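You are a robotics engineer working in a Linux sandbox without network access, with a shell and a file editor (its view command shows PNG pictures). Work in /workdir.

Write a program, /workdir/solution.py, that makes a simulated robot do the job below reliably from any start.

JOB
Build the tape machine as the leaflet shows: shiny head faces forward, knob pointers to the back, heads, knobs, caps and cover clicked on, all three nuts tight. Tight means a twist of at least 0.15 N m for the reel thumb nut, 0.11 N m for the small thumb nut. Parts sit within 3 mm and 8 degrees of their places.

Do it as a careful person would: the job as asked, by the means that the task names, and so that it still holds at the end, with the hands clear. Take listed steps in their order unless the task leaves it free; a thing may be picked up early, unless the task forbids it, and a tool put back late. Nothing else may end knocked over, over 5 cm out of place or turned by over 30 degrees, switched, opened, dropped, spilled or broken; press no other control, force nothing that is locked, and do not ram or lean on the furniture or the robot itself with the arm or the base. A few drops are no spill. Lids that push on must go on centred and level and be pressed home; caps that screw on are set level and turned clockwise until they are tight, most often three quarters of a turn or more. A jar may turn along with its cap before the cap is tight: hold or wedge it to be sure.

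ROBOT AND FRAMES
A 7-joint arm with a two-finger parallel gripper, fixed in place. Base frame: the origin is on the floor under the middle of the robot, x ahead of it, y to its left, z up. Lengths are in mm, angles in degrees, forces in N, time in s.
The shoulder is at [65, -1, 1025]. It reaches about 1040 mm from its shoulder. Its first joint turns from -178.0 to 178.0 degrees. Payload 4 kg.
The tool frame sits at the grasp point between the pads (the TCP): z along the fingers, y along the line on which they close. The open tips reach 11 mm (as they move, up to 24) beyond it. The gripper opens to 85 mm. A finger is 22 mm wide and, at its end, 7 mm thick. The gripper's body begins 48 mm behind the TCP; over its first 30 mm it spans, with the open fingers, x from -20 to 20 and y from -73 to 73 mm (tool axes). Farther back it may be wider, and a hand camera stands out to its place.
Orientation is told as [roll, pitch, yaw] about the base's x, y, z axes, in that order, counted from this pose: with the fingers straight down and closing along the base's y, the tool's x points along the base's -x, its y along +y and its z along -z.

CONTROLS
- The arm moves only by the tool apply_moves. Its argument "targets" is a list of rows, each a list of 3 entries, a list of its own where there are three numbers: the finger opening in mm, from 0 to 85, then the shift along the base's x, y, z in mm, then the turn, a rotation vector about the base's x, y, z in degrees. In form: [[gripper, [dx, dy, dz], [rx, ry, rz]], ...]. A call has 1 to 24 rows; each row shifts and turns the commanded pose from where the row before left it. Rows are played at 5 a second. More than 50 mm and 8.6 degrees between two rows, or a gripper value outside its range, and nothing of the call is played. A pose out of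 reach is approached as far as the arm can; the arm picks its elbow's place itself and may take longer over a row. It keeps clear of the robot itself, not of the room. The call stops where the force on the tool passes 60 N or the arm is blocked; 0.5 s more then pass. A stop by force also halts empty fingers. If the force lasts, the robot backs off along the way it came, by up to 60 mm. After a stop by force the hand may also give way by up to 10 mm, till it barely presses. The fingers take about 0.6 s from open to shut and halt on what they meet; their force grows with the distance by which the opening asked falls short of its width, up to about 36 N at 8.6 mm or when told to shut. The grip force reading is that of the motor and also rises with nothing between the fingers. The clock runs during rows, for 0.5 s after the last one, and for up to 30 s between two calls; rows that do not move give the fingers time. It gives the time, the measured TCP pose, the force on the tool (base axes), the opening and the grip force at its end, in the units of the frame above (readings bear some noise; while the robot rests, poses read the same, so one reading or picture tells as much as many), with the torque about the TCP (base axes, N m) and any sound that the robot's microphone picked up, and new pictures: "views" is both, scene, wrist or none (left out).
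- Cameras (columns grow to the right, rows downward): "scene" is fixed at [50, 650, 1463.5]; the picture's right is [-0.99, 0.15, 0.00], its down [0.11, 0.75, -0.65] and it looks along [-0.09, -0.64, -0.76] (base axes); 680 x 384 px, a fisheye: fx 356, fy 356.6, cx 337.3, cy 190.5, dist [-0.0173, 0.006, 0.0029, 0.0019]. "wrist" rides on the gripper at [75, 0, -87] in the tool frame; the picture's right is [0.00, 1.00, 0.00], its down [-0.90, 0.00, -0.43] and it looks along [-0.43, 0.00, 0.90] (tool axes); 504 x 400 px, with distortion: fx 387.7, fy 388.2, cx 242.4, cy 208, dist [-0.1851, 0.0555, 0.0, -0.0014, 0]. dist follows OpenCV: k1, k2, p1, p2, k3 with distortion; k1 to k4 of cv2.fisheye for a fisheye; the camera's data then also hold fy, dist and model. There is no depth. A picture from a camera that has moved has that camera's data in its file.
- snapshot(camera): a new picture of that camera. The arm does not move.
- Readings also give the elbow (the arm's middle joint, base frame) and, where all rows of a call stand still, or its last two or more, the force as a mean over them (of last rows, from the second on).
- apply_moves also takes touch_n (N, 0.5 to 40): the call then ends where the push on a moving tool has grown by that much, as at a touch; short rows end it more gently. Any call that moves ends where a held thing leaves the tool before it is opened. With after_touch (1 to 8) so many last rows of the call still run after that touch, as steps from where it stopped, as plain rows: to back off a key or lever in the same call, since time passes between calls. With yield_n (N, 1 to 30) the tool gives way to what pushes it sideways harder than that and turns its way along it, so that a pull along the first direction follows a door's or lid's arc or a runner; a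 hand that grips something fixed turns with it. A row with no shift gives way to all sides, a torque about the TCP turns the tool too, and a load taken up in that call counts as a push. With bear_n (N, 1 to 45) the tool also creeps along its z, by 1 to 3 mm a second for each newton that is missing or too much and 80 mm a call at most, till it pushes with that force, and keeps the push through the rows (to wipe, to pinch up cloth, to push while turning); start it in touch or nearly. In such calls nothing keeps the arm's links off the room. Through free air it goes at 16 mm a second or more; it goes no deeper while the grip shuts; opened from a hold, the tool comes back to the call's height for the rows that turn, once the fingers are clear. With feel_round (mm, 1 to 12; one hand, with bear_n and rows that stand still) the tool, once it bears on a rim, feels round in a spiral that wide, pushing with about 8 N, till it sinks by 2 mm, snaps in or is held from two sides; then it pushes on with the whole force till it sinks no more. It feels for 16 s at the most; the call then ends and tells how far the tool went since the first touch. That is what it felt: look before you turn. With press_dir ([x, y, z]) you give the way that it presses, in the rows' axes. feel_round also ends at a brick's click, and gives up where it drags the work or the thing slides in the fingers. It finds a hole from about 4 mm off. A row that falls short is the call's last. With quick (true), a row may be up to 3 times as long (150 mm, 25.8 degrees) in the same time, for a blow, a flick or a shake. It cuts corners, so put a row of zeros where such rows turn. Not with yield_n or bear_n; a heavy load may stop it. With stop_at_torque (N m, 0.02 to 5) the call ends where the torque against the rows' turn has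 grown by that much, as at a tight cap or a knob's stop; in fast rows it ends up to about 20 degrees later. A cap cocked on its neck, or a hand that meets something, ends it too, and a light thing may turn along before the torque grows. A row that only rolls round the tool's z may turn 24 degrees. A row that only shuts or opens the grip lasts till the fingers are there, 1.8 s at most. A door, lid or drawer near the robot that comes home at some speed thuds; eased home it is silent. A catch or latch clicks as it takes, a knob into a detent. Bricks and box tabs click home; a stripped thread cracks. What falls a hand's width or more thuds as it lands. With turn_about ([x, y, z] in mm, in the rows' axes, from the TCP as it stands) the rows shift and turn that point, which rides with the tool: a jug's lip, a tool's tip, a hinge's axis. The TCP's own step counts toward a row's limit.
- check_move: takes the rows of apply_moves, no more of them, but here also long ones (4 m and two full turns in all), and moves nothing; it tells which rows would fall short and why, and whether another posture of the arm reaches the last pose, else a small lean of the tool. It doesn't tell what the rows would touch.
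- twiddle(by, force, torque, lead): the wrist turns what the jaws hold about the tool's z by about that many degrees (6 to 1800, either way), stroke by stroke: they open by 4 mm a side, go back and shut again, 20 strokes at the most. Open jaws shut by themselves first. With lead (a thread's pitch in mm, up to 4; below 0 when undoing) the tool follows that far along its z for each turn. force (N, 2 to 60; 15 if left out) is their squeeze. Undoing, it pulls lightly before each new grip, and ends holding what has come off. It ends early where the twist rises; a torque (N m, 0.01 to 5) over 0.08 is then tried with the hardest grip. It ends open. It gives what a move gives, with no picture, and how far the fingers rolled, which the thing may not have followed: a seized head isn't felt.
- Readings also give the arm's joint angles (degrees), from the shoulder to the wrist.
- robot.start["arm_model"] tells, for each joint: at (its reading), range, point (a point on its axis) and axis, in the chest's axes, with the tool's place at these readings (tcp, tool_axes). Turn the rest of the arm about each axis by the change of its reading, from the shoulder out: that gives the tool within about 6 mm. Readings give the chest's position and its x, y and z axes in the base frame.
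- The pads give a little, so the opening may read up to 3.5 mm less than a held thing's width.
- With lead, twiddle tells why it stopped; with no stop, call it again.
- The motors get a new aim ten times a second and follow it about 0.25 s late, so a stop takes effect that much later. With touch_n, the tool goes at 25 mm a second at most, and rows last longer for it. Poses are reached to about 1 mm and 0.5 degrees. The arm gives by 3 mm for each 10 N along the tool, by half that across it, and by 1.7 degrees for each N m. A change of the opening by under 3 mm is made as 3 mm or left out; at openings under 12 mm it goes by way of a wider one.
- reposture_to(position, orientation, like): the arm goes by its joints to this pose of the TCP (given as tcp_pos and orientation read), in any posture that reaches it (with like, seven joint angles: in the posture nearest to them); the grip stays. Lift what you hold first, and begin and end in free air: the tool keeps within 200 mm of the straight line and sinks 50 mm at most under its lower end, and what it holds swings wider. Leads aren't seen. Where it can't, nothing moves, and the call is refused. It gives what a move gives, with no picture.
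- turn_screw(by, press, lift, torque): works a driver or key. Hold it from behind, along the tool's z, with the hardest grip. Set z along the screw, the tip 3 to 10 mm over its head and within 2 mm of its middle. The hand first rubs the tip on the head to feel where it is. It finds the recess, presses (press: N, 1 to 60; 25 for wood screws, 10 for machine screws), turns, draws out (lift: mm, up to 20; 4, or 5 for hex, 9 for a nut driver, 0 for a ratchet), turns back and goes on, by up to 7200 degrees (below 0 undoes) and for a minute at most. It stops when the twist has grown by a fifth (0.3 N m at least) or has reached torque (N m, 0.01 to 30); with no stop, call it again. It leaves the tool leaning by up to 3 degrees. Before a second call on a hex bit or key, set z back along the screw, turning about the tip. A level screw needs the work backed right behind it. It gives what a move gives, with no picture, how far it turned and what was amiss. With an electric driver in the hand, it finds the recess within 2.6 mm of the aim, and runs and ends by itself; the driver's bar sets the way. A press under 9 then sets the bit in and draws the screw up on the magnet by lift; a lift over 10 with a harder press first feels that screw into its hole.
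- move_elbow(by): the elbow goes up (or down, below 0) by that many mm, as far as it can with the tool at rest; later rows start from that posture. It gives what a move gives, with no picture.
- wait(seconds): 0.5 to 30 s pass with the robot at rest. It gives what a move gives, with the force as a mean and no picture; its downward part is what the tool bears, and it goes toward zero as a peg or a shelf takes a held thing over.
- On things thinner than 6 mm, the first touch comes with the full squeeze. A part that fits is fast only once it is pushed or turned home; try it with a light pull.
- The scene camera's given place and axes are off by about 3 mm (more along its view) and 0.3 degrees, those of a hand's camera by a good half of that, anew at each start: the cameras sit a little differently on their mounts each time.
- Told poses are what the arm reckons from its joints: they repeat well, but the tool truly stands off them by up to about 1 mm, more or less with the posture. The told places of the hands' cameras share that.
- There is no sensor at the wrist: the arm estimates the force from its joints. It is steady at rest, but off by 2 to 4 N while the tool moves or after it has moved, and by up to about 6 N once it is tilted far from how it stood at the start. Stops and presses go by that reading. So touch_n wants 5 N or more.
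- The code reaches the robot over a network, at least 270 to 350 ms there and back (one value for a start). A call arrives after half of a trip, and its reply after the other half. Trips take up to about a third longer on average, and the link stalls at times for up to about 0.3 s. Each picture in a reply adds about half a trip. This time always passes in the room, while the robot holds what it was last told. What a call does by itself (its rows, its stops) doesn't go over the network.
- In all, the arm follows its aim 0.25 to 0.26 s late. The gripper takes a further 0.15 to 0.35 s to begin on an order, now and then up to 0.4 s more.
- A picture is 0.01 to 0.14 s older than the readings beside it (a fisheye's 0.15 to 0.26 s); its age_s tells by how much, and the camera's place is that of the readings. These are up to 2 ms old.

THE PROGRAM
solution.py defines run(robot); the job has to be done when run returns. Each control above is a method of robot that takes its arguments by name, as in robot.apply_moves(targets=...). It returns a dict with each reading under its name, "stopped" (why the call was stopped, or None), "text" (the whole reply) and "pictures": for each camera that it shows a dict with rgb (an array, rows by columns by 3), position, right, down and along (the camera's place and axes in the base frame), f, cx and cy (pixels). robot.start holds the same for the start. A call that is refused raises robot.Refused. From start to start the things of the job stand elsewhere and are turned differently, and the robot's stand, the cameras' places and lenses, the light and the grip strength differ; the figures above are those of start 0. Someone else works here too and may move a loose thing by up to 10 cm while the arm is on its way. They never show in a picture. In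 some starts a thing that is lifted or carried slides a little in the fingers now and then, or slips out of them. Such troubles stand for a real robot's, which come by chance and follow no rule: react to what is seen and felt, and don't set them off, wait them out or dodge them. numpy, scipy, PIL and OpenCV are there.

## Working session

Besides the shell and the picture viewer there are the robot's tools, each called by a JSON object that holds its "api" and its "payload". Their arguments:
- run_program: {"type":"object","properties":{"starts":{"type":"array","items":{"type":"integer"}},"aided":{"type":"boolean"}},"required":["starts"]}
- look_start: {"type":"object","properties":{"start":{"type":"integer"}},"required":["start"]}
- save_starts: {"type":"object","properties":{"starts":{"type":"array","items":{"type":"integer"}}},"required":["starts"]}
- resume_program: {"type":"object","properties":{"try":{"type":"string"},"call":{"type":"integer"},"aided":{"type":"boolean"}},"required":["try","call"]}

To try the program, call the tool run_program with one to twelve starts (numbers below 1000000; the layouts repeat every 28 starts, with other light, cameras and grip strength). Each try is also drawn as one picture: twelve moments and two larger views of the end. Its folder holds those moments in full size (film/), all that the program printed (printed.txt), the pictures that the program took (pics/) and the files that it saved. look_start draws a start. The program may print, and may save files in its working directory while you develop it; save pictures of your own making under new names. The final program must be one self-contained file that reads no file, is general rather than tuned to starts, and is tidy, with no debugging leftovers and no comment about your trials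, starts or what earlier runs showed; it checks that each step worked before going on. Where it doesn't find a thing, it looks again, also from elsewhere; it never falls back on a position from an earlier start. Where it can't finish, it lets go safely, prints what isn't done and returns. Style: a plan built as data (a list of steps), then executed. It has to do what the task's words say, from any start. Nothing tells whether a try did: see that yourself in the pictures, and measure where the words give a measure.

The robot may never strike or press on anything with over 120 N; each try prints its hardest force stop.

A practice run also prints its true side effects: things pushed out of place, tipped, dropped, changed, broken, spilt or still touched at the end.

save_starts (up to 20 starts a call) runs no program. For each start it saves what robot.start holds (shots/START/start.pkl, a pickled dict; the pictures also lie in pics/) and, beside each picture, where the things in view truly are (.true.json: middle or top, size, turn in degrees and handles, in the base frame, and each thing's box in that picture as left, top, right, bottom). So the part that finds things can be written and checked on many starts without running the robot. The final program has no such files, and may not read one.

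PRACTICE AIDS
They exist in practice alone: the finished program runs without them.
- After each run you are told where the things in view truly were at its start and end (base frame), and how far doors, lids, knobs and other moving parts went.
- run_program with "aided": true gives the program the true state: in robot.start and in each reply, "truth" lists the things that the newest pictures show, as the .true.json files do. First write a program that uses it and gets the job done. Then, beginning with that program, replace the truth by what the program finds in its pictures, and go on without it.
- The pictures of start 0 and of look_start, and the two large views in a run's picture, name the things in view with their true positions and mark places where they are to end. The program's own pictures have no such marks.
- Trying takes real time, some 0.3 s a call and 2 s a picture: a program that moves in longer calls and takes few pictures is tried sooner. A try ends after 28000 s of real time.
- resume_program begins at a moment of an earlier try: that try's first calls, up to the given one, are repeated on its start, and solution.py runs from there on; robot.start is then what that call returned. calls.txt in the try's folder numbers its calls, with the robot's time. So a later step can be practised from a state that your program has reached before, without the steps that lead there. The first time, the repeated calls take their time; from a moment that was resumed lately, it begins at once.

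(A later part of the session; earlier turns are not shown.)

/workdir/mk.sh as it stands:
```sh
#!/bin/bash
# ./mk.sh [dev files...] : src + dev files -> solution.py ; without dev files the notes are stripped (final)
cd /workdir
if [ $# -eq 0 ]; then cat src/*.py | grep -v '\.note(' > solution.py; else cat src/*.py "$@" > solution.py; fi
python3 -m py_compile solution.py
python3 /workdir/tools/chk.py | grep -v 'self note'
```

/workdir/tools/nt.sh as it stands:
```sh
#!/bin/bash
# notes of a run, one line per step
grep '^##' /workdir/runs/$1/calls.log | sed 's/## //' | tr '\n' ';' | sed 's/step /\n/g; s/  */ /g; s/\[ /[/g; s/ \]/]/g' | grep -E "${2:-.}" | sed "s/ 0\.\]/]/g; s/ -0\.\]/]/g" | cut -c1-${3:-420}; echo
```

{"api": "run_program", "payload": {"starts": [504038,504040,504042,504044,504046,504048,616001,616004,616007,616022,616024,616026], "aided": true}}

```text
start 504038: the program ran to its end; ended at 3060 s after 803 calls; force stops 0; side effects: none; picture: runs/026_start504038/film.png
truly, at the start (base frame, mm): tape machine chassis middle [338.0, 378.0, 792.0], turned -45.0 degrees; reel platter middle [329.0, 696.0, 745.0], turned 55.0 degrees; full reel middle [-28.0, 588.0, 752.0], turned 58.0 degrees; guide roller middle [307.0, 622.0, 749.0], turned -121.0 degrees; reel platter middle [478.0, 474.0, 745.0], turned 22.0 degrees; empty reel middle [726.0, 198.0, 752.0], turned 63.0 degrees; guide roller middle [424.0, 97.0, 749.0], turned -10.0 degrees; rubber pinch roller middle [486.0, 131.0, 749.0], turned 128.0 degrees; reel thumb nut middle [247.0, 217.0, 747.0], turned -74.0 degrees; roller cap middle [243.0, 679.0, 746.0], turned -164.0 degrees; speed knob middle [211.0, 289.0, 749.0], turned 162.0 degrees; reel thumb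 nut middle [300.0, 189.0, 747.0], turned 8.0 degrees; roller cap middle [383.0, 123.0, 746.0], turned 30.0 degrees; level knob middle [581.0, 55.0, 749.0], turned 78.0 degrees; erase head middle [253.0, 730.0, 750.0], turned -121.0 degrees; record head middle [469.0, 74.0, 750.0], turned -133.0 degrees
truly, at the end (base frame, mm): tape machine chassis middle [338.0, 379.0, 792.0], turned -45.0 degrees; full reel middle [316.0, 464.0, 822.0], turned 23.0 degrees; guide roller middle [230.0, 437.0, 809.0], turned 169.0 degrees; reel platter middle [423.0, 357.0, 805.0], turned -67.0 degrees; empty reel middle [423.0, 358.0, 822.0], turned 49.0 degrees; guide roller middle [397.0, 270.0, 809.0], turned -15.0 degrees; rubber pinch roller middle [348.0, 255.0, 809.0], turned -116.0 degrees; reel thumb nut middle [316.0, 463.0, 841.0], turned -133.0 degrees; roller cap middle [229.0, 437.0, 825.0], turned -169.0 degrees; speed knob middle [192.0, 399.0, 809.0], turned -43.0 degrees; reel thumb nut middle [423.0, 358.0, 841.0], turned -55.0 degrees; roller cap middle [397.0, 271.0, 825.0], turned 65.0 degrees; level knob middle [226.0, 365.0, 809.0], turned -45.0 degrees; erase head middle [276.0, 364.0, 808.0], turned -45.0 degrees; playback head middle [324.0, 317.0, 808.0], turned -45.0 degrees; small thumb nut middle [347.0, 255.0, 825.0], turned -119.0 degrees
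6 307 s not the guide roller; The tape machine is built.
cpu 523 calls 803

start 504040: the program ran to its end; ended at 2671 s after 759 calls; force stops 0; side effects: none; picture: runs/026_start504040/film.png
truly, at the start (base frame, mm): tape machine chassis middle [321.0, 479.0, 792.0], turned -139.0 degrees; reel platter middle [257.0, 668.0, 745.0], turned -28.0 degrees; full reel middle [91.0, 806.0, 752.0], turned 42.0 degrees; guide roller middle [69.0, 545.0, 749.0], turned -124.0 degrees; reel platter middle [516.0, 411.0, 745.0], turned -129.0 degrees; empty reel middle [678.0, 254.0, 752.0], turned -163.0 degrees; guide roller middle [411.0, 215.0, 749.0], turned 13.0 degrees; rubber pinch roller middle [586.0, 42.0, 749.0], turned -57.0 degrees; reel thumb nut middle [115.0, 386.0, 747.0], turned 74.0 degrees; roller cap middle [-34.0, 510.0, 746.0], turned -169.0 degrees; speed knob middle [315.0, 720.0, 749.0], turned 59.0 degrees; reel thumb nut middle [561.0, 132.0, 747.0], turned 80.0 degrees; roller cap middle [481.0, 176.0, 746.0], turned 114.0 degrees; level knob middle [395.0, 270.0, 749.0], turned -160.0 degrees; erase head middle [89.0, 488.0, 750.0], turned -88.0 degrees; record head middle [473.0, 343.0, 750.0], turned -134.0 degrees
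truly, at the end (base frame, mm): tape machine chassis middle [321.0, 479.0, 792.0], turned -139.0 degrees; reel platter middle [294.0, 396.0, 805.0], turned -110.0 degrees; full reel middle [408.0, 494.0, 822.0], turned 59.0 degrees; guide roller middle [388.0, 583.0, 809.0], turned -146.0 degrees; empty reel middle [293.0, 396.0, 822.0], turned 87.0 degrees; guide roller middle [208.0, 428.0, 809.0], turned -44.0 degrees; rubber pinch roller middle [197.0, 479.0, 809.0], turned 33.0 degrees; reel thumb nut middle [293.0, 396.0, 841.0], turned -3.0 degrees; roller cap middle [209.0, 429.0, 825.0], turned 171.0 degrees; speed knob middle [353.0, 623.0, 809.0], turned -140.0 degrees; reel thumb nut middle [407.0, 494.0, 841.0], turned 130.0 degrees; roller cap middle [388.0, 582.0, 825.0], turned 149.0 degrees; level knob middle [317.0, 591.0, 809.0], turned -141.0 degrees; erase head middle [312.0, 542.0, 808.0], turned -140.0 degrees; record head middle [286.0, 520.0, 808.0], turned -139.0 degrees; playback head middle [260.0, 497.0, 808.0], turned -139.0 degrees
1 56 record head is no longer there; 4 238 arm did not get where it was going; The tape machine is built.
cpu 379 calls 759

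start 504042: the program ran to its end; ended at 1262 s after 338 calls; force stops 0; side effects: td knob2 on the floor; picture: runs/026_start504042/film.png
truly, at the start (base frame, mm): tape machine chassis middle [509.0, 74.0, 792.0], turned -91.0 degrees; reel platter middle [675.0, 153.0, 745.0], turned -71.0 degrees; full reel middle [719.0, 507.0, 752.0], turned 80.0 degrees; guide roller middle [446.0, 308.0, 749.0], turned 87.0 degrees; reel platter middle [533.0, -203.0, 745.0], turned 17.0 degrees; empty reel middle [532.0, -368.0, 752.0], turned 47.0 degrees; guide roller middle [703.0, -61.0, 749.0], turned -149.0 degrees; rubber pinch roller middle [383.0, -185.0, 749.0], turned 153.0 degrees; reel thumb nut middle [590.0, 424.0, 747.0], turned -86.0 degrees; roller cap middle [544.0, 466.0, 746.0], turned -81.0 degrees; speed knob middle [531.0, 314.0, 749.0], turned -129.0 degrees; reel thumb nut middle [693.0, -136.0, 747.0], turned 49.0 degrees; roller cap middle [446.0, -185.0, 746.0], turned -78.0 degrees; level knob middle [339.0, -15.0, 749.0], turned -33.0 degrees; erase head middle [337.0, 84.0, 750.0], turned 153.0 degrees; record head middle [417.0, -273.0, 750.0], turned 111.0 degrees
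truly, at the end (base frame, mm): tape machine chassis middle [509.0, 74.0, 792.0], turned -91.0 degrees; reel platter middle [675.0, 153.0, 745.0], turned -71.0 degrees; full reel middle [719.0, 507.0, 752.0], turned 80.0 degrees; reel platter middle [533.0, -203.0, 745.0], turned 17.0 degrees; empty reel middle [532.0, -368.0, 752.0], turned 47.0 degrees; guide roller middle [703.0, -61.0, 749.0], turned -149.0 degrees; rubber pinch roller middle [383.0, -185.0, 749.0], turned 153.0 degrees; reel thumb nut middle [693.0, -136.0, 747.0], turned 49.0 degrees; roller cap middle [446.0, -185.0, 746.0], turned -78.0 degrees; erase head middle [456.0, 109.0, 808.0], turned -90.0 degrees; record head middle [456.0, 75.0, 808.0], turned -91.0 degrees; playback head middle [455.0, 41.0, 808.0], turned -91.0 degrees; small thumb nut middle [635.0, -157.0, 746.0], turned 68.0 degrees; head cover middle [403.0, 458.0, 745.0], turned 27.0 degrees; tape machine leaflet middle [886.0, 120.0, 873.0], turned -102.0 degrees
0 24 erase head is no longer there; 4 178 level knob is nowhere to be seen; 4 202 evel knob is to be seen standing on the ; 4 255 level knob is nowhere to be seen; 4 277 evel knob is to be seen standing on the ; 4 332 level knob is nowhere to be seen; Stopped: the level knob is nowhere to be seen.
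Not done: step 3, level knob; step 4, left guide roller; step 4, right guide roller; step 4, rubber pinch roller; step 5, small thumb nut; step 5, left roller cap; step 5, right roller cap; step 6, head cover; step 7, left reel platter; step 7, right reel platter; step 8, full reel; step 8, empty reel; step 9, left reel thumb nut; step 9, right reel thumb nut
cpu 310 calls 338

start 504044: the program ran to its end; ended at 2505 s after 704 calls; force stops 0; side effects: none; picture: runs/026_start504044/film.png
truly, at the start (base frame, mm): tape machine chassis middle [352.0, 474.0, 792.0], turned -45.0 degrees; reel platter middle [-41.0, 677.0, 745.0], turned -166.0 degrees; full reel middle [213.0, 829.0, 752.0], turned 127.0 degrees; guide roller middle [519.0, 649.0, 749.0], turned -159.0 degrees; reel platter middle [492.0, 266.0, 745.0], turned -41.0 degrees; empty reel middle [716.0, 333.0, 752.0], turned -4.0 degrees; guide roller middle [498.0, 343.0, 749.0], turned 35.0 degrees; rubber pinch roller middle [450.0, 200.0, 749.0], turned -69.0 degrees; reel thumb nut middle [124.0, 576.0, 747.0], turned -169.0 degrees; roller cap middle [203.0, 647.0, 746.0], turned 22.0 degrees; speed knob middle [401.0, 727.0, 749.0], turned 38.0 degrees; reel thumb nut middle [579.0, 162.0, 747.0], turned -152.0 degrees; roller cap middle [307.0, 298.0, 746.0], turned 21.0 degrees; level knob middle [586.0, 444.0, 749.0], turned -171.0 degrees; erase head middle [93.0, 665.0, 750.0], turned 126.0 degrees; record head middle [573.0, 393.0, 750.0], turned 88.0 degrees
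truly, at the end (base frame, mm): tape machine chassis middle [352.0, 474.0, 792.0], turned -45.0 degrees; reel platter middle [437.0, 453.0, 805.0], turned 166.0 degrees; full reel middle [330.0, 559.0, 822.0], turned 86.0 degrees; guide roller middle [411.0, 366.0, 809.0], turned -91.0 degrees; empty reel middle [436.0, 452.0, 822.0], turned -21.0 degrees; guide roller middle [244.0, 533.0, 809.0], turned 100.0 degrees; rubber pinch roller middle [360.0, 350.0, 809.0], turned -41.0 degrees; reel thumb nut middle [331.0, 559.0, 841.0], turned 126.0 degrees; roller cap middle [244.0, 533.0, 825.0], turned -25.0 degrees; speed knob middle [206.0, 496.0, 809.0], turned -47.0 degrees; reel thumb nut middle [437.0, 453.0, 841.0], turned 107.0 degrees; roller cap middle [410.0, 366.0, 825.0], turned -23.0 degrees; level knob middle [240.0, 462.0, 809.0], turned -45.0 degrees; small thumb nut middle [361.0, 350.0, 825.0], turned 25.0 degrees; head cover middle [315.0, 437.0, 828.0], turned -45.0 degrees; tape machine leaflet middle [628.0, 784.0, 873.0], turned -32.0 degrees
1 47 record head is no longer there; 4 268 level knob has shifted in the fingers; 5 333 s not the guide roller; The tape machine is built.
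cpu 297 calls 704

start 504046: the program ran to its end; ended at 2991 s after 842 calls; force stops 1, the hardest at 60 N; side effects: none; picture: runs/026_start504046/film.png
truly, at the start (base frame, mm): tape machine chassis middle [600.0, 115.0, 792.0], turned -91.0 degrees; reel platter middle [815.0, 334.0, 745.0], turned 23.0 degrees; full reel middle [793.0, 534.0, 752.0], turned -58.0 degrees; guide roller middle [677.0, 479.0, 749.0], turned -50.0 degrees; reel platter middle [774.0, -11.0, 745.0], turned -9.0 degrees; empty reel middle [674.0, -314.0, 752.0], turned 2.0 degrees; guide roller middle [699.0, -148.0, 749.0], turned -29.0 degrees; rubber pinch roller middle [539.0, -144.0, 749.0], turned 98.0 degrees; reel thumb nut middle [593.0, 471.0, 747.0], turned 95.0 degrees; roller cap middle [658.0, 316.0, 746.0], turned -27.0 degrees; speed knob middle [446.0, 135.0, 749.0], turned -3.0 degrees; reel thumb nut middle [671.0, -212.0, 747.0], turned 156.0 degrees; roller cap middle [638.0, -100.0, 746.0], turned 106.0 degrees; level knob middle [756.0, 74.0, 749.0], turned 111.0 degrees; erase head middle [790.0, 125.0, 750.0], turned 101.0 degrees; record head middle [456.0, 23.0, 750.0], turned -83.0 degrees
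truly, at the end (base frame, mm): tape machine chassis middle [600.0, 115.0, 792.0], turned -91.0 degrees; reel platter middle [644.0, 40.0, 805.0], turned -28.0 degrees; full reel middle [645.0, 190.0, 822.0], turned 110.0 degrees; guide roller middle [563.0, -3.0, 809.0], turned -81.0 degrees; empty reel middle [643.0, 39.0, 822.0], turned 7.0 degrees; guide roller middle [566.0, 234.0, 809.0], turned 9.0 degrees; rubber pinch roller middle [517.0, 23.0, 809.0], turned 127.0 degrees; reel thumb nut middle [646.0, 189.0, 841.0], turned 42.0 degrees; roller cap middle [566.0, 234.0, 825.0], turned -160.0 degrees; speed knob middle [513.0, 235.0, 809.0], turned -89.0 degrees; reel thumb nut middle [643.0, 39.0, 841.0], turned 131.0 degrees; roller cap middle [563.0, -2.0, 825.0], turned 125.0 degrees; level knob middle [513.0, 187.0, 809.0], turned -90.0 degrees; erase head middle [547.0, 150.0, 808.0], turned -91.0 degrees; record head middle [546.0, 116.0, 808.0], turned -91.0 degrees; playback head middle [545.0, 82.0, 808.0], turned -91.0 degrees
The tape machine is built.
cpu 480 calls 842

start 504048: the program ran to its end; ended at 3293 s after 802 calls; force stops 0; side effects: none; picture: runs/026_start504048/film.png
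truly, at the start (base frame, mm): tape machine chassis middle [521.0, -27.0, 792.0], turned 167.0 degrees; reel platter middle [580.0, 245.0, 745.0], turned -175.0 degrees; full reel middle [530.0, 394.0, 752.0], turned -135.0 degrees; guide roller middle [305.0, 88.0, 749.0], turned 11.0 degrees; reel platter middle [726.0, -270.0, 745.0], turned 111.0 degrees; empty reel middle [513.0, -439.0, 752.0], turned 11.0 degrees; guide roller middle [323.0, -315.0, 749.0], turned -121.0 degrees; rubber pinch roller middle [500.0, -316.0, 749.0], turned 24.0 degrees; reel thumb nut middle [403.0, 207.0, 747.0], turned 1.0 degrees; roller cap middle [511.0, 208.0, 746.0], turned -76.0 degrees; speed knob middle [682.0, 309.0, 749.0], turned 165.0 degrees; reel thumb nut middle [416.0, -472.0, 747.0], turned 110.0 degrees; level knob middle [317.0, -217.0, 749.0], turned 21.0 degrees; erase head middle [450.0, 208.0, 750.0], turned 134.0 degrees; record head middle [328.0, -389.0, 750.0], turned -144.0 degrees; playback head middle [353.0, 219.0, 750.0], turned -144.0 degrees
truly, at the end (base frame, mm): tape machine chassis middle [521.0, -27.0, 792.0], turned 167.0 degrees; reel platter middle [580.0, 245.0, 745.0], turned -175.0 degrees; full reel middle [530.0, 394.0, 752.0], turned -135.0 degrees; guide roller middle [644.0, -20.0, 809.0], turned -32.0 degrees; reel platter middle [726.0, -270.0, 745.0], turned 111.0 degrees; empty reel middle [513.0, -439.0, 752.0], turned 11.0 degrees; guide roller middle [414.0, 34.0, 809.0], turned -122.0 degrees; rubber pinch roller middle [448.0, 73.0, 809.0], turned 111.0 degrees; reel thumb nut middle [403.0, 207.0, 747.0], turned 1.0 degrees; roller cap middle [511.0, 208.0, 746.0], turned -76.0 degrees; speed knob middle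 [656.0, 32.0, 809.0], turned 166.0 degrees; roller cap middle [665.0, -164.0, 749.0], turned -19.0 degrees; level knob middle [609.0, 43.0, 809.0], turned 166.0 degrees; erase head middle [566.0, 17.0, 808.0], turned 167.0 degrees; record head middle [533.0, 25.0, 808.0], turned 167.0 degrees; playback head middle [500.0, 33.0, 808.0], turned 167.0 degrees
9 313 e is no room to grip the roller cap; 9 354 e is no room to grip the roller cap; 9 381 e is no room to grip the roller cap; 9 416 e is no room to grip the roller cap; 9 447 e is no room to grip the roller cap; 9 488 e is no room to grip the roller cap; 9 519 e is no room to grip the roller cap; 9 561 e is no room to grip the roller cap; 9 589 e is no room to grip the roller cap; 9 624 e is no room to grip the roller cap; 9 665 e is no room to grip the roller cap; 9 692 e is no room to grip the roller cap; 9 724 e is no room to grip the roller cap; 9 763 e is no room to grip the roller cap; 9 798 e is no room to grip the roller cap; Stopped: there is no room to grip the roller cap.
Not done: step 5, left roller cap; step 5, right roller cap; step 6, head cover; step 7, left reel platter; step 7, right reel platter; step 8, full reel; step 8, empty reel; step 9, left reel thumb nut; step 9, right reel thumb nut
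cpu 753 calls 802

start 616001: the program ran to its end; ended at 2302 s after 673 calls; force stops 0; side effects: none; picture: runs/026_start616001/film.png
truly, at the start (base frame, mm): tape machine chassis middle [461.0, 440.0, 792.0], turned 134.0 degrees; full reel middle [297.0, 625.0, 752.0], turned -49.0 degrees; guide roller middle [236.0, 533.0, 749.0], turned -90.0 degrees; reel platter middle [586.0, 114.0, 745.0], turned -69.0 degrees; empty reel middle [779.0, 150.0, 752.0], turned -60.0 degrees; guide roller middle [800.0, 267.0, 749.0], turned 175.0 degrees; rubber pinch roller middle [655.0, 305.0, 749.0], turned -170.0 degrees; reel thumb nut middle [156.0, 491.0, 747.0], turned 156.0 degrees; speed knob middle [451.0, 227.0, 749.0], turned -33.0 degrees; reel thumb nut middle [515.0, 154.0, 747.0], turned 147.0 degrees; roller cap middle [391.0, 298.0, 746.0], turned 157.0 degrees; level knob middle [681.0, 359.0, 749.0], turned -51.0 degrees; erase head middle [107.0, 589.0, 750.0], turned -165.0 degrees; record head middle [667.0, 33.0, 750.0], turned -35.0 degrees; playback head middle [183.0, 605.0, 750.0], turned 156.0 degrees; small thumb nut middle [635.0, -17.0, 746.0], turned -40.0 degrees
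truly, at the end (base frame, mm): tape machine chassis middle [461.0, 440.0, 792.0], turned 134.0 degrees; reel platter middle [376.0, 463.0, 805.0], turned -150.0 degrees; full reel middle [480.0, 355.0, 822.0], turned -65.0 degrees; empty reel middle [376.0, 463.0, 822.0], turned -35.0 degrees; guide roller middle [404.0, 550.0, 809.0], turned 168.0 degrees; rubber pinch roller middle [454.0, 563.0, 809.0], turned -106.0 degrees; reel thumb nut middle [481.0, 355.0, 841.0], turned 118.0 degrees; roller cap middle [404.0, 549.0, 825.0], turned -46.0 degrees; speed knob middle [606.0, 416.0, 809.0], turned 133.0 degrees; reel thumb nut middle [377.0, 463.0, 841.0], turned 115.0 degrees; level knob middle [573.0, 450.0, 809.0], turned 134.0 degrees; small thumb nut middle [454.0, 564.0, 825.0], turned -91.0 degrees; head cover middle [499.0, 476.0, 828.0], turned -46.0 degrees; tape machine leaflet middle [738.0, 643.0, 873.0], turned -38.0 degrees
0 69 erase head could not be taken up; 6 240 s not the guide roller; The tape machine is built.
cpu 276 calls 673

start 616004: the program ran to its end; ended at 940 s after 299 calls; force stops 0; side effects: none; picture: runs/026_start616004/film.png
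truly, at the start (base frame, mm): tape machine chassis middle [466.0, 366.0, 792.0], turned 140.0 degrees; reel platter middle [457.0, 617.0, 745.0], turned 40.0 degrees; full reel middle [199.0, 640.0, 752.0], turned -89.0 degrees; guide roller middle [269.0, 488.0, 749.0], turned -78.0 degrees; reel platter middle [594.0, 106.0, 745.0], turned 123.0 degrees; empty reel middle [851.0, 148.0, 752.0], turned 36.0 degrees; guide roller middle [518.0, 17.0, 749.0], turned -124.0 degrees; rubber pinch roller middle [674.0, 200.0, 749.0], turned -40.0 degrees; reel thumb nut middle [193.0, 343.0, 747.0], turned 148.0 degrees; roller cap middle [413.0, 202.0, 746.0], turned -76.0 degrees; speed knob middle [192.0, 472.0, 749.0], turned 44.0 degrees; reel thumb nut middle [332.0, 196.0, 747.0], turned -77.0 degrees; roller cap middle [698.0, 61.0, 746.0], turned -180.0 degrees; level knob middle [733.0, 15.0, 749.0], turned 37.0 degrees; erase head middle [221.0, 406.0, 750.0], turned 162.0 degrees; record head middle [569.0, 168.0, 750.0], turned -100.0 degrees
truly, at the end (base frame, mm): tape machine chassis middle [466.0, 366.0, 792.0], turned 140.0 degrees; reel platter middle [457.0, 617.0, 745.0], turned 40.0 degrees; full reel middle [199.0, 640.0, 752.0], turned -89.0 degrees; guide roller middle [399.0, 469.0, 809.0], turned -158.0 degrees; reel platter middle [594.0, 106.0, 745.0], turned 123.0 degrees; empty reel middle [851.0, 148.0, 752.0], turned 36.0 degrees; guide roller middle [580.0, 317.0, 809.0], turned -95.0 degrees; rubber pinch roller middle [446.0, 489.0, 809.0], turned -10.0 degrees; roller cap middle [579.0, 317.0, 825.0], turned -90.0 degrees; speed knob middle [613.0, 358.0, 809.0], turned 139.0 degrees; roller cap middle [486.0, 523.0, 746.0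], turned 136.0 degrees; level knob middle [577.0, 388.0, 809.0], turned 140.0 degrees; erase head middle [527.0, 385.0, 808.0], turned 140.0 degrees; record head middle [501.0, 407.0, 808.0], turned 141.0 degrees; playback head middle [475.0, 429.0, 808.0], turned 140.0 degrees; small thumb nut middle [447.0, 489.0, 825.0], turned 178.0 degrees
1 47 record head is no longer there; 10 297 e is no room to grip the roller cap; 10 297 e is no room to grip the roller cap; 10 297 e is no room to grip the roller cap; 10 297 e is no room to grip the roller cap; 10 297 e is no room to grip the roller cap; 10 297 e is no room to grip the roller cap; 10 297 e is no room to grip the roller cap; 10 297 e is no room to grip the roller cap; 10 297 e is no room to grip the roller cap; 10 297 e is no room to grip the roller cap; 10 297 e is no room to grip the roller cap; 10 297 e is no room to grip the roller cap; 10 297 e is no room to grip the roller cap; 10 297 e is no room to grip the roller cap; 10 297 e is no room to grip the roller cap; Stopped: there is no room to grip the roller cap.
Not done: step 5, right roller cap; step 6, head cover; step 7, left reel platter; step 7, right reel platter; step 8, full reel; step 8, empty reel; step 9, left reel thumb nut; step 9, right reel thumb nut
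cpu 112 calls 299

start 616007: the program ran to its end; ended at 4608 s after 1185 calls; force stops 0; side effects: none; picture: runs/026_start616007/film.png
truly, at the start (base frame, mm): tape machine chassis middle [327.0, -347.0, 792.0], turned 46.0 degrees; reel platter middle [545.0, -379.0, 745.0], turned -77.0 degrees; full reel middle [745.0, -193.0, 752.0], turned -35.0 degrees; guide roller middle [645.0, -134.0, 749.0], turned 127.0 degrees; reel platter middle [15.0, -487.0, 745.0], turned 138.0 degrees; empty reel middle [324.0, -656.0, 752.0], turned -144.0 degrees; guide roller middle [-32.0, -576.0, 749.0], turned 180.0 degrees; rubber pinch roller middle [234.0, -715.0, 749.0], turned -40.0 degrees; reel thumb nut middle [642.0, -424.0, 747.0], turned -26.0 degrees; roller cap middle [479.0, -224.0, 746.0], turned 69.0 degrees; speed knob middle [493.0, -485.0, 749.0], turned -127.0 degrees; reel thumb nut middle [133.0, -532.0, 747.0], turned -109.0 degrees; roller cap middle [144.0, -447.0, 746.0], turned -144.0 degrees; level knob middle [117.0, -809.0, 749.0], turned 176.0 degrees; erase head middle [498.0, -168.0, 750.0], turned -162.0 degrees; record head middle [90.0, -606.0, 750.0], turned -134.0 degrees
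truly, at the end (base frame, mm): tape machine chassis middle [327.0, -346.0, 792.0], turned 46.0 degrees; reel platter middle [346.0, -262.0, 805.0], turned -31.0 degrees; full reel middle [242.0, -369.0, 822.0], turned -106.0 degrees; guide roller middle [434.0, -286.0, 809.0], turned 123.0 degrees; empty reel middle [347.0, -261.0, 822.0], turned -90.0 degrees; guide roller middle [271.0, -456.0, 809.0], turned 155.0 degrees; rubber pinch roller middle [450.0, -335.0, 809.0], turned 6.0 degrees; reel thumb nut middle [242.0, -369.0, 841.0], turned 148.0 degrees; roller cap middle [434.0, -286.0, 825.0], turned -53.0 degrees; speed knob middle [308.0, -492.0, 809.0], turned 45.0 degrees; reel thumb nut middle [346.0, -261.0, 841.0], turned -84.0 degrees; roller cap middle [270.0, -456.0, 825.0], turned -98.0 degrees; level knob middle [342.0, -458.0, 809.0], turned 47.0 degrees; record head middle [365.0, -384.0, 808.0], turned 46.0 degrees; playback head middle [389.0, -359.0, 808.0], turned 46.0 degrees; small thumb nut middle [450.0, -335.0, 825.0], turned -81.0 degrees
10 779 fingers did not close on the roller cap; The tape machine is built.
cpu 871 calls 1185

start 616022: the program ran to its end; ended at 2096 s after 614 calls; force stops 0; side effects: none; picture: runs/026_start616022/film.png
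truly, at the start (base frame, mm): tape machine chassis middle [397.0, 372.0, 792.0], turned -45.0 degrees; reel platter middle [562.0, 537.0, 745.0], turned 6.0 degrees; full reel middle [110.0, 706.0, 752.0], turned -180.0 degrees; guide roller middle [235.0, 328.0, 749.0], turned -61.0 degrees; reel platter middle [606.0, 145.0, 745.0], turned 57.0 degrees; empty reel middle [778.0, 141.0, 752.0], turned -52.0 degrees; guide roller middle [605.0, 20.0, 749.0], turned 159.0 degrees; rubber pinch roller middle [516.0, 192.0, 749.0], turned -35.0 degrees; reel thumb nut middle [425.0, 676.0, 747.0], turned -3.0 degrees; roller cap middle [270.0, 566.0, 746.0], turned -165.0 degrees; speed knob middle [352.0, 671.0, 749.0], turned -161.0 degrees; reel thumb nut middle [595.0, 457.0, 747.0], turned -54.0 degrees; roller cap middle [330.0, 219.0, 746.0], turned -116.0 degrees; level knob middle [651.0, 50.0, 749.0], turned -15.0 degrees; erase head middle [64.0, 590.0, 750.0], turned -106.0 degrees; record head middle [402.0, 168.0, 750.0], turned -147.0 degrees
truly, at the end (base frame, mm): tape machine chassis middle [397.0, 372.0, 792.0], turned -45.0 degrees; reel platter middle [481.0, 351.0, 805.0], turned -32.0 degrees; full reel middle [375.0, 457.0, 822.0], turned 154.0 degrees; guide roller middle [288.0, 431.0, 809.0], turned 153.0 degrees; empty reel middle [482.0, 350.0, 822.0], turned -65.0 degrees; guide roller middle [456.0, 263.0, 809.0], turned -22.0 degrees; rubber pinch roller middle [406.0, 248.0, 809.0], turned 40.0 degrees; reel thumb nut middle [482.0, 351.0, 841.0], turned -78.0 degrees; roller cap middle [456.0, 264.0, 825.0], turned 100.0 degrees; speed knob middle [251.0, 393.0, 809.0], turned -43.0 degrees; reel thumb nut middle [376.0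, 457.0, 841.0], turned -53.0 degrees; roller cap middle [289.0, 430.0, 825.0], turned -160.0 degrees; level knob middle [285.0, 359.0, 809.0], turned -43.0 degrees; erase head middle [335.0, 358.0, 808.0], turned -44.0 degrees; record head middle [359.0, 334.0, 808.0], turned -45.0 degrees; playback head middle [383.0, 310.0, 808.0], turned -45.0 degrees
The tape machine is built.
cpu 205 calls 614

start 616024: the program ran to its end; ended at 2100 s after 619 calls; force stops 0; side effects: none; picture: runs/026_start616024/film.png
truly, at the start (base frame, mm): tape machine chassis middle [385.0, 462.0, 792.0], turned -40.0 degrees; reel platter middle [399.0, 711.0, 745.0], turned -33.0 degrees; full reel middle [49.0, 773.0, 752.0], turned -63.0 degrees; guide roller middle [378.0, 784.0, 749.0], turned 132.0 degrees; reel platter middle [611.0, 110.0, 745.0], turned 129.0 degrees; empty reel middle [692.0, 273.0, 752.0], turned 37.0 degrees; guide roller middle [724.0, 379.0, 749.0], turned -179.0 degrees; rubber pinch roller middle [452.0, 234.0, 749.0], turned 138.0 degrees; reel thumb nut middle [155.0, 546.0, 747.0], turned -88.0 degrees; speed knob middle [227.0, 683.0, 749.0], turned -56.0 degrees; reel thumb nut middle [552.0, 247.0, 747.0], turned 139.0 degrees; roller cap middle [626.0, 367.0, 746.0], turned -11.0 degrees; level knob middle [687.0, 137.0, 749.0], turned -122.0 degrees; erase head middle [146.0, 621.0, 750.0], turned 153.0 degrees; record head middle [484.0, 189.0, 750.0], turned -175.0 degrees; playback head middle [257.0, 651.0, 750.0], turned -14.0 degrees
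truly, at the end (base frame, mm): tape machine chassis middle [385.0, 462.0, 792.0], turned -40.0 degrees; reel platter middle [472.0, 448.0, 805.0], turned -56.0 degrees; full reel middle [357.0, 544.0, 822.0], turned -102.0 degrees; guide roller middle [453.0, 359.0, 809.0], turned -71.0 degrees; empty reel middle [471.0, 447.0, 822.0], turned -2.0 degrees; guide roller middle [273.0, 511.0, 809.0], turned 130.0 degrees; rubber pinch roller middle [405.0, 339.0, 809.0], turned 128.0 degrees; reel thumb nut middle [471.0, 447.0, 841.0], turned -142.0 degrees; roller cap middle [452.0, 359.0, 825.0], turned -138.0 degrees; speed knob middle [238.0, 471.0, 809.0], turned -42.0 degrees; roller cap middle [273.0, 511.0, 825.0], turned 40.0 degrees; level knob middle [275.0, 440.0, 809.0], turned -41.0 degrees; small thumb nut middle [404.0, 339.0, 825.0], turned -115.0 degrees; head cover middle [351.0, 422.0, 828.0], turned 140.0 degrees; tape machine leaflet middle [650.0, 763.0, 873.0], turned -30.0 degrees
6 321 s not the guide roller; The tape machine is built.
cpu 221 calls 619

start 616026: the program ran to its end; ended at 2809 s after 784 calls; force stops 0; side effects: none; picture: runs/026_start616026/film.png
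truly, at the start (base frame, mm): tape machine chassis middle [394.0, 382.0, 792.0], turned -43.0 degrees; reel platter middle [285.0, 616.0, 745.0], turned -164.0 degrees; full reel middle [200.0, 786.0, 752.0], turned -99.0 degrees; guide roller middle [442.0, 629.0, 749.0], turned -45.0 degrees; reel platter middle [579.0, 162.0, 745.0], turned 115.0 degrees; empty reel middle [807.0, 234.0, 752.0], turned -120.0 degrees; guide roller middle [379.0, 158.0, 749.0], turned 17.0 degrees; rubber pinch roller middle [491.0, 66.0, 749.0], turned 65.0 degrees; reel thumb nut middle [519.0, 500.0, 747.0], turned -136.0 degrees; roller cap middle [116.0, 453.0, 746.0], turned 115.0 degrees; speed knob middle [85.0, 520.0, 749.0], turned -155.0 degrees; reel thumb nut middle [650.0, 22.0, 747.0], turned 47.0 degrees; roller cap middle [677.0, 64.0, 746.0], turned 105.0 degrees; level knob middle [466.0, 128.0, 749.0], turned 151.0 degrees; erase head middle [272.0, 288.0, 750.0], turned -71.0 degrees; record head middle [663.0, 379.0, 750.0], turned -160.0 degrees
truly, at the end (base frame, mm): tape machine chassis middle [394.0, 382.0, 792.0], turned -43.0 degrees; reel platter middle [480.0, 364.0, 805.0], turned 154.0 degrees; full reel middle [370.0, 466.0, 822.0], turned -155.0 degrees; guide roller middle [457.0, 276.0, 809.0], turned -95.0 degrees; empty reel middle [481.0, 364.0, 822.0], turned -117.0 degrees; guide roller middle [284.0, 436.0, 809.0], turned 43.0 degrees; rubber pinch roller middle [409.0, 258.0, 809.0], turned 103.0 degrees; reel thumb nut middle [480.0, 364.0, 841.0], turned 102.0 degrees; roller cap middle [457.0, 276.0, 825.0], turned 72.0 degrees; speed knob middle [248.0, 397.0, 809.0], turned -42.0 degrees; reel thumb nut middle [370.0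, 466.0, 841.0], turned 56.0 degrees; roller cap middle [284.0, 436.0, 825.0], turned 121.0 degrees; level knob middle [283.0, 365.0, 809.0], turned -43.0 degrees; erase head middle [333.0, 366.0, 808.0], turned -43.0 degrees; record head middle [358.0, 343.0, 808.0], turned -43.0 degrees; playback head middle [383.0, 320.0, 808.0], turned -43.0 degrees
2 94 part slipped out of the fingers; 4 252 level knob has shifted in the fingers; 5 318 s not the guide roller; 16 614 part slipped out of the fingers; 16 631 part slipped out of the fingers; The tape machine is built.
cpu 380 calls 784
```

```bash
cd /workdir; ./mk.sh; grep -c 'DROPPED' runs/026*/calls.log | tr '\n' ' '; echo; f=runs/026_start504046/calls.log; grep -n 'passe\|60 N\|blocked' $f | cut -c1-400; n=$(grep -n '60 N\|passe' $f | head -1 | cut -d: -f1); sed -n "$((n-12)),$((n+8))p" $f | cut -c1-230
```

```text
runs/026_start504038/calls.log:7 runs/026_start504040/calls.log:8 runs/026_start504042/calls.log:1 runs/026_start504044/calls.log:5 runs/026_start504046/calls.log:7 runs/026_start504048/calls.log:3 runs/026_start616001/calls.log:5 runs/026_start616004/calls.log:2 runs/026_start616007/calls.log:6 runs/026_start616022/calls.log:4 runs/026_start616024/calls.log:4 runs/026_start616026/calls.log:4 
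404:288 t793.4 mv {d: [0,0,0],g: 0.0,n: 3} -> [508.9,480.5,766.1] [0.3,0.1,-163.2] F[0.6,0.1,0.1] w23.5 ff36.9 PIC stopped in row 1: the force on the tool passed its limit at 60 N (the readings are from after the stop); the commanded pose is now the measured one
278 t772.5 mv {d: [-0.2,-0.2,-37.6],g: 0.0,n: 1} -> [502.3,478.4,786.8] [0.0,18.1,-162.9] F[1.1,0.8,-2.8] w23.5 ff36.8 
279 t776.3 mv {touch_n: 6,d: [0.2,-0.2,-22.1],g: 0.0,n: 12} -> [502.7,479.0,768.5] [0.0,18.1,-163.4] F[0.7,-0.3,-1.1] w23.5 ff37.0 stopped in row 12: the force on the tool changed by as much as was asked; the commanded pose now li
280 t778.1 mv {d: [0,0,0],g: 31.5,n: 3} -> [502.8,479.0,768.5] [0.0,18.1,-163.4] F[0.8,-0.2,-1.5] w31.6 ff0.0 
281 t779.9 mv {d: [0.0,0.0,45.0],g: 31.5,n: 1} -> [502.6,478.4,811.6] [0.0,18.1,-163.4] F[0.4,0.1,-0.5] w31.6 ff0.1 
282 t783.4 mv {d: [6.8,1.8,15.5],g: 31.0,n: 9} -> [509.2,480.0,828.3] [-0.2,-0.3,-163.2] F[-0.5,1.1,-0.9] w31.6 ff0.1 PIC 
## hover guide roller [509.84 480.46 740.  ] True 0.59 True 0.0
283 t785.4 mv {d: [-0.0,0.7,-17.7],g: 31.0,n: 1} -> [509.8,481.2,811.2] [-0.2,-0.1,-163.2] F[-0.8,-0.1,-0.3] w31.6 ff0.1 
284 t787.9 mv {touch_n: 10,d: [-0.6,-0.5,-42.6],g: 31.0,n: 5} -> [508.6,480.2,768.0] [0.4,0.0,-162.7] F[0.3,0.6,-0.3] w31.6 ff0.0 
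285 t789.3 mv {d: [0.6,0.5,-2.4],g: 31.0,n: 3} -> [509.9,481.2,765.9] [-0.2,0.0,-163.2] F[0.3,0.0,-0.7] w31.6 ff0.1 PIC 
## low guide roller [ 0.07 -0.13  0.  ] 0.71
286 t790.8 mv {d: [-0.6,-0.6,-0.3],g: 31.0,n: 2} -> [509.0,480.7,766.5] [-0.2,0.0,-163.2] F[1.2,0.5,-1.6] w31.6 ff0.0 
287 t792.0 mv {d: [0.3,-0.1,-0.9],g: 31.0,n: 2} -> [509.3,480.0,765.5] [0.3,0.1,-163.2] F[0.6,0.4,-0.6] w31.6 ff0.1 
288 t793.4 mv {d: [0,0,0],g: 0.0,n: 3} -> [508.9,480.5,766.1] [0.3,0.1,-163.2] F[0.6,0.1,0.1] w23.5 ff36.9 PIC stopped in row 1: the force on the tool passed its limit at 60 N (the readings are from after the stop); the commanded 
## closed 23.5 23.0
## gauge [ 0.67  0.48 -0.  ] 0.0 0.69
289 t795.2 mv {d: [0.0,0.0,36.0],g: 0.0,n: 3} -> [509.3,480.3,802.7] [0.3,0.1,-163.2] F[-0.2,0.2,-1.1] w23.5 ff36.7 
290 t799.8 mv {d: [53.8,-482.4,90.4],g: 0.0,n: 18} -> [562.9,-2.1,892.9] [-0.1,0.1,149.1] F[0.1,0.5,-0.9] w23.5 ff36.4 PIC 
## gauge [-0.46 -0.17 -0.  ] 0.0 0.61
## deck [ 0.28 -0.42  0.  ] 72 0.6
291 t801.0 mv {d: [0.1,-0.3,-24.8],g: 0.0,n: 1} -> [563.3,-2.6,868.4] [0.0,0.0,149.1] F[0.3,-0.4,-1.3] w23.5 ff36.5 
292 t802.5 mv {d: [-0.3,0.2,-10.3],g: 0.0,n: 3} -> [563.0,-1.4,857.5] [0.0,-0.1,149.1] F[0.0,-0.6,-1.0] w23.5 ff36.2 
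```

```bash
cd /workdir; grep -B3 'did not get' runs/026_start504040/calls.log | cut -c1-420; tools/nt.sh 026_start616001 'erase' 1500; tools/nt.sh 026_start504048 'left roller' 500;  tools/nt.sh 026_start616004 'right roller' 600
```

```text
236 t669.3 mv {d: [-642.6,-220.7,-57.9],g: 85.0,n: 23} -> [-334.7,358.1,817.8] [-0.2,-8.0,-176.7] F[1.7,1.0,0.0] w85.3 ff0.1 PIC 
237 t673.5 mv {d: [-7.0,7.9,-0.0],g: 85.0,n: 16} -> [-342.0,365.9,817.7] [0.0,-8.2,-101.6] F[0.3,0.6,0.3] w85.3 ff0.0 PIC 
238 t676.9 mv {d: [-8.6,-4.8,0.1],g: 85.0,n: 17} -> [-346.0,364.7,894.7] [0.0,-8.1,-65.2] F[1.7,1.8,1.3] w85.3 ff0.0 PIC out of reach,approached as far as the arm can: row 8 (row 8: the arm would meet the robots body; short by 1.0 mm and 7.0 degrees)
## TROUBLE the arm did not get where it was going
2, erase head;hover erase head [107.88 587.48 740.] True 0.42 True 0.0;low erase head [0.29 0.03] 0.68;closed 18.8 19;gauge [0.13 0.01] 0.15 0.7;TROUBLE DROPPED;guesses [([533.0, 269.0, 750.0], np.float64(1.12)), ([539.0, 427.0, 810.0], np.float64(0.76)), ([524.0, 441.0, 808.0], np.float64(0.66))];examined [532.65 268.62 750.26] 1.25 1.08 TRUE [-0.7 -0.6 -0.3] 0;hover erase head [530.18 267.96 740.] True 0.09 False 26.67;hover erase head [530.34 267.37 740.] True 0.21 False 48.28;hover erase head [530.62 267.47 740.] True 0.06 False 26.67;hover erase head [530.36 266.91 740.] True 0.16 False 45.0;hover erase head [529.82 267.93 740.] True 0.09 False 26.67;hover erase head [529.87 267.07 740.] True 0.17 False 45.0;hover erase head [530.09 268.01 740.] True 0.08 False 26.67;hover erase head [530.05 266.8 740.] True 0.18 False 45.0;hover erase head [530.07 268.13 740.] True 0.08 False 26.67;hover erase head [530.1 266.79 740.] True 0.18 False 45.0;hover erase head [529.98 268.31 740.] True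 0.07 False 26.67;hover erase head [529.96 267.12 740.] True 0.18 False 45.0;hover erase head [529.8 267.95 740.] True 0.08 False 26.67;hover erase head [530.26 267.1 740.] True 0.19 False 45.0;TROUBLE the erase head could not be taken up;hover erase head [530.05 268.06 740.] True 0.08 False 26.67;hover erase head [530.06 267.01 740.] True 0.18 False 45.0;hover erase head [530.16 267.97 740.] True 0.07 False 26.67;hover erase head [529.69 268.12 740.] True 0.26 False 48.28;low erase head [0.65 

5, left roller cap;hover roller cap [663.87 -399.89 740.] True 0.21 False 6.0;low roller cap [0.58 -0.35] 0.5;closed 17.6 18;put down [610.14 -357.49 767.1] 119.81 6.0 0.0;hover roller cap [610.98 -359.73 740.] True 0.21 True 0.0;low roller cap [0.12 -0.32] 0.49;closed 17.2 18;gauge [-0.09 -0.2] 0.0 0.54;TROUBLE DROPPED;guesses [([665.0, -165.0, 750.0], np.float64(0.55)), ([483.0, 13.0, 807.0], np.float64(0.33)), ([563.0, 30.0, 807.0], np.float64(0.16))];examined [665.59 -164.27 749.24] 85.7 0.8

5, right roller cap;hover roller cap [698.27 61.4 740.] True 0.36 True 0.0;low roller cap [0.2 0.21] 0.57;closed 17.6 18;gauge [0.09 -0.03] 0.0 0.44;TROUBLE DROPPED;guesses [([487.0, 523.0, 747.0], np.float64(1.21)), ([526.0, 359.0, 807.0], np.float64(0.27)), ([346.0, 431.0, 806.0], np.float64(0.22))];examined [486.51 523.42 746.28] 1.84 1.15 TRUE [-0.5 -0.4 -0.3] 0;TROUBLE there is no room to grip the roller cap;TROUBLE there is no room to grip the roller cap;TROUBLE there is no room to grip the roller cap;TROUBLE there is no room to grip the roller cap;TROUBLE there is no room to grip the ro
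```

```bash
cd /workdir && ls && wc -l src/* solution.py && diff -r src src_025 | head -120
```

```text
__pycache__
dev
mk.sh
pics
runs
shots
solution.py
solution_025.py
src
src_017
src_024
src_025
start0
tools
v
   214 src/10_head.py
   218 src/20_kit.py
   301 src/30_view.py
   118 src/40_fallen.py
   215 src/50_arm.py
   221 src/60_bench.py
   229 src/70_scout.py
    80 src/75_grips.py
   226 src/80_handle.py
   199 src/85_build.py
  2005 solution.py
  4026 total
diff -r src/50_arm.py src_025/50_arm.py
18,23d17
<     weight = 1     # how much patience it uses up
< 
< 
< class Missing(Trouble):
<     """A whole search has turned up nothing."""
<     weight = 3
diff -r src/70_scout.py src_025/70_scout.py
120c120
<         raise Missing("the chassis is nowhere to be seen")
---
>         raise Trouble("the chassis is nowhere to be seen")
178c178
<         raise Missing(f"no {kind.name} is to be seen standing on the bench")
---
>         raise Trouble(f"no {kind.name} is to be seen standing on the bench")
221c221
<             raise Missing(f"the {kind.name} is nowhere to be seen")
---
>             raise Trouble(f"the {kind.name} is nowhere to be seen")
diff -r src/85_build.py src_025/85_build.py
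5c5
< PATIENCE = 16    # for the troubles of one step
---
> ATTEMPTS = 14
159,161c159,160
<         """Tries something till it works; when patience runs out, the last trouble is passed on."""
<         spent = 0
<         while True:
---
>         """Tries something till it works; the last trouble is passed on."""
>         for attempt in range(ATTEMPTS):
163c162
<                 if spent:
---
>                 if attempt:
168,169c167
<                 spent += trouble.weight
<                 if spent >= PATIENCE:
---
>                 if attempt == ATTEMPTS - 1:
```

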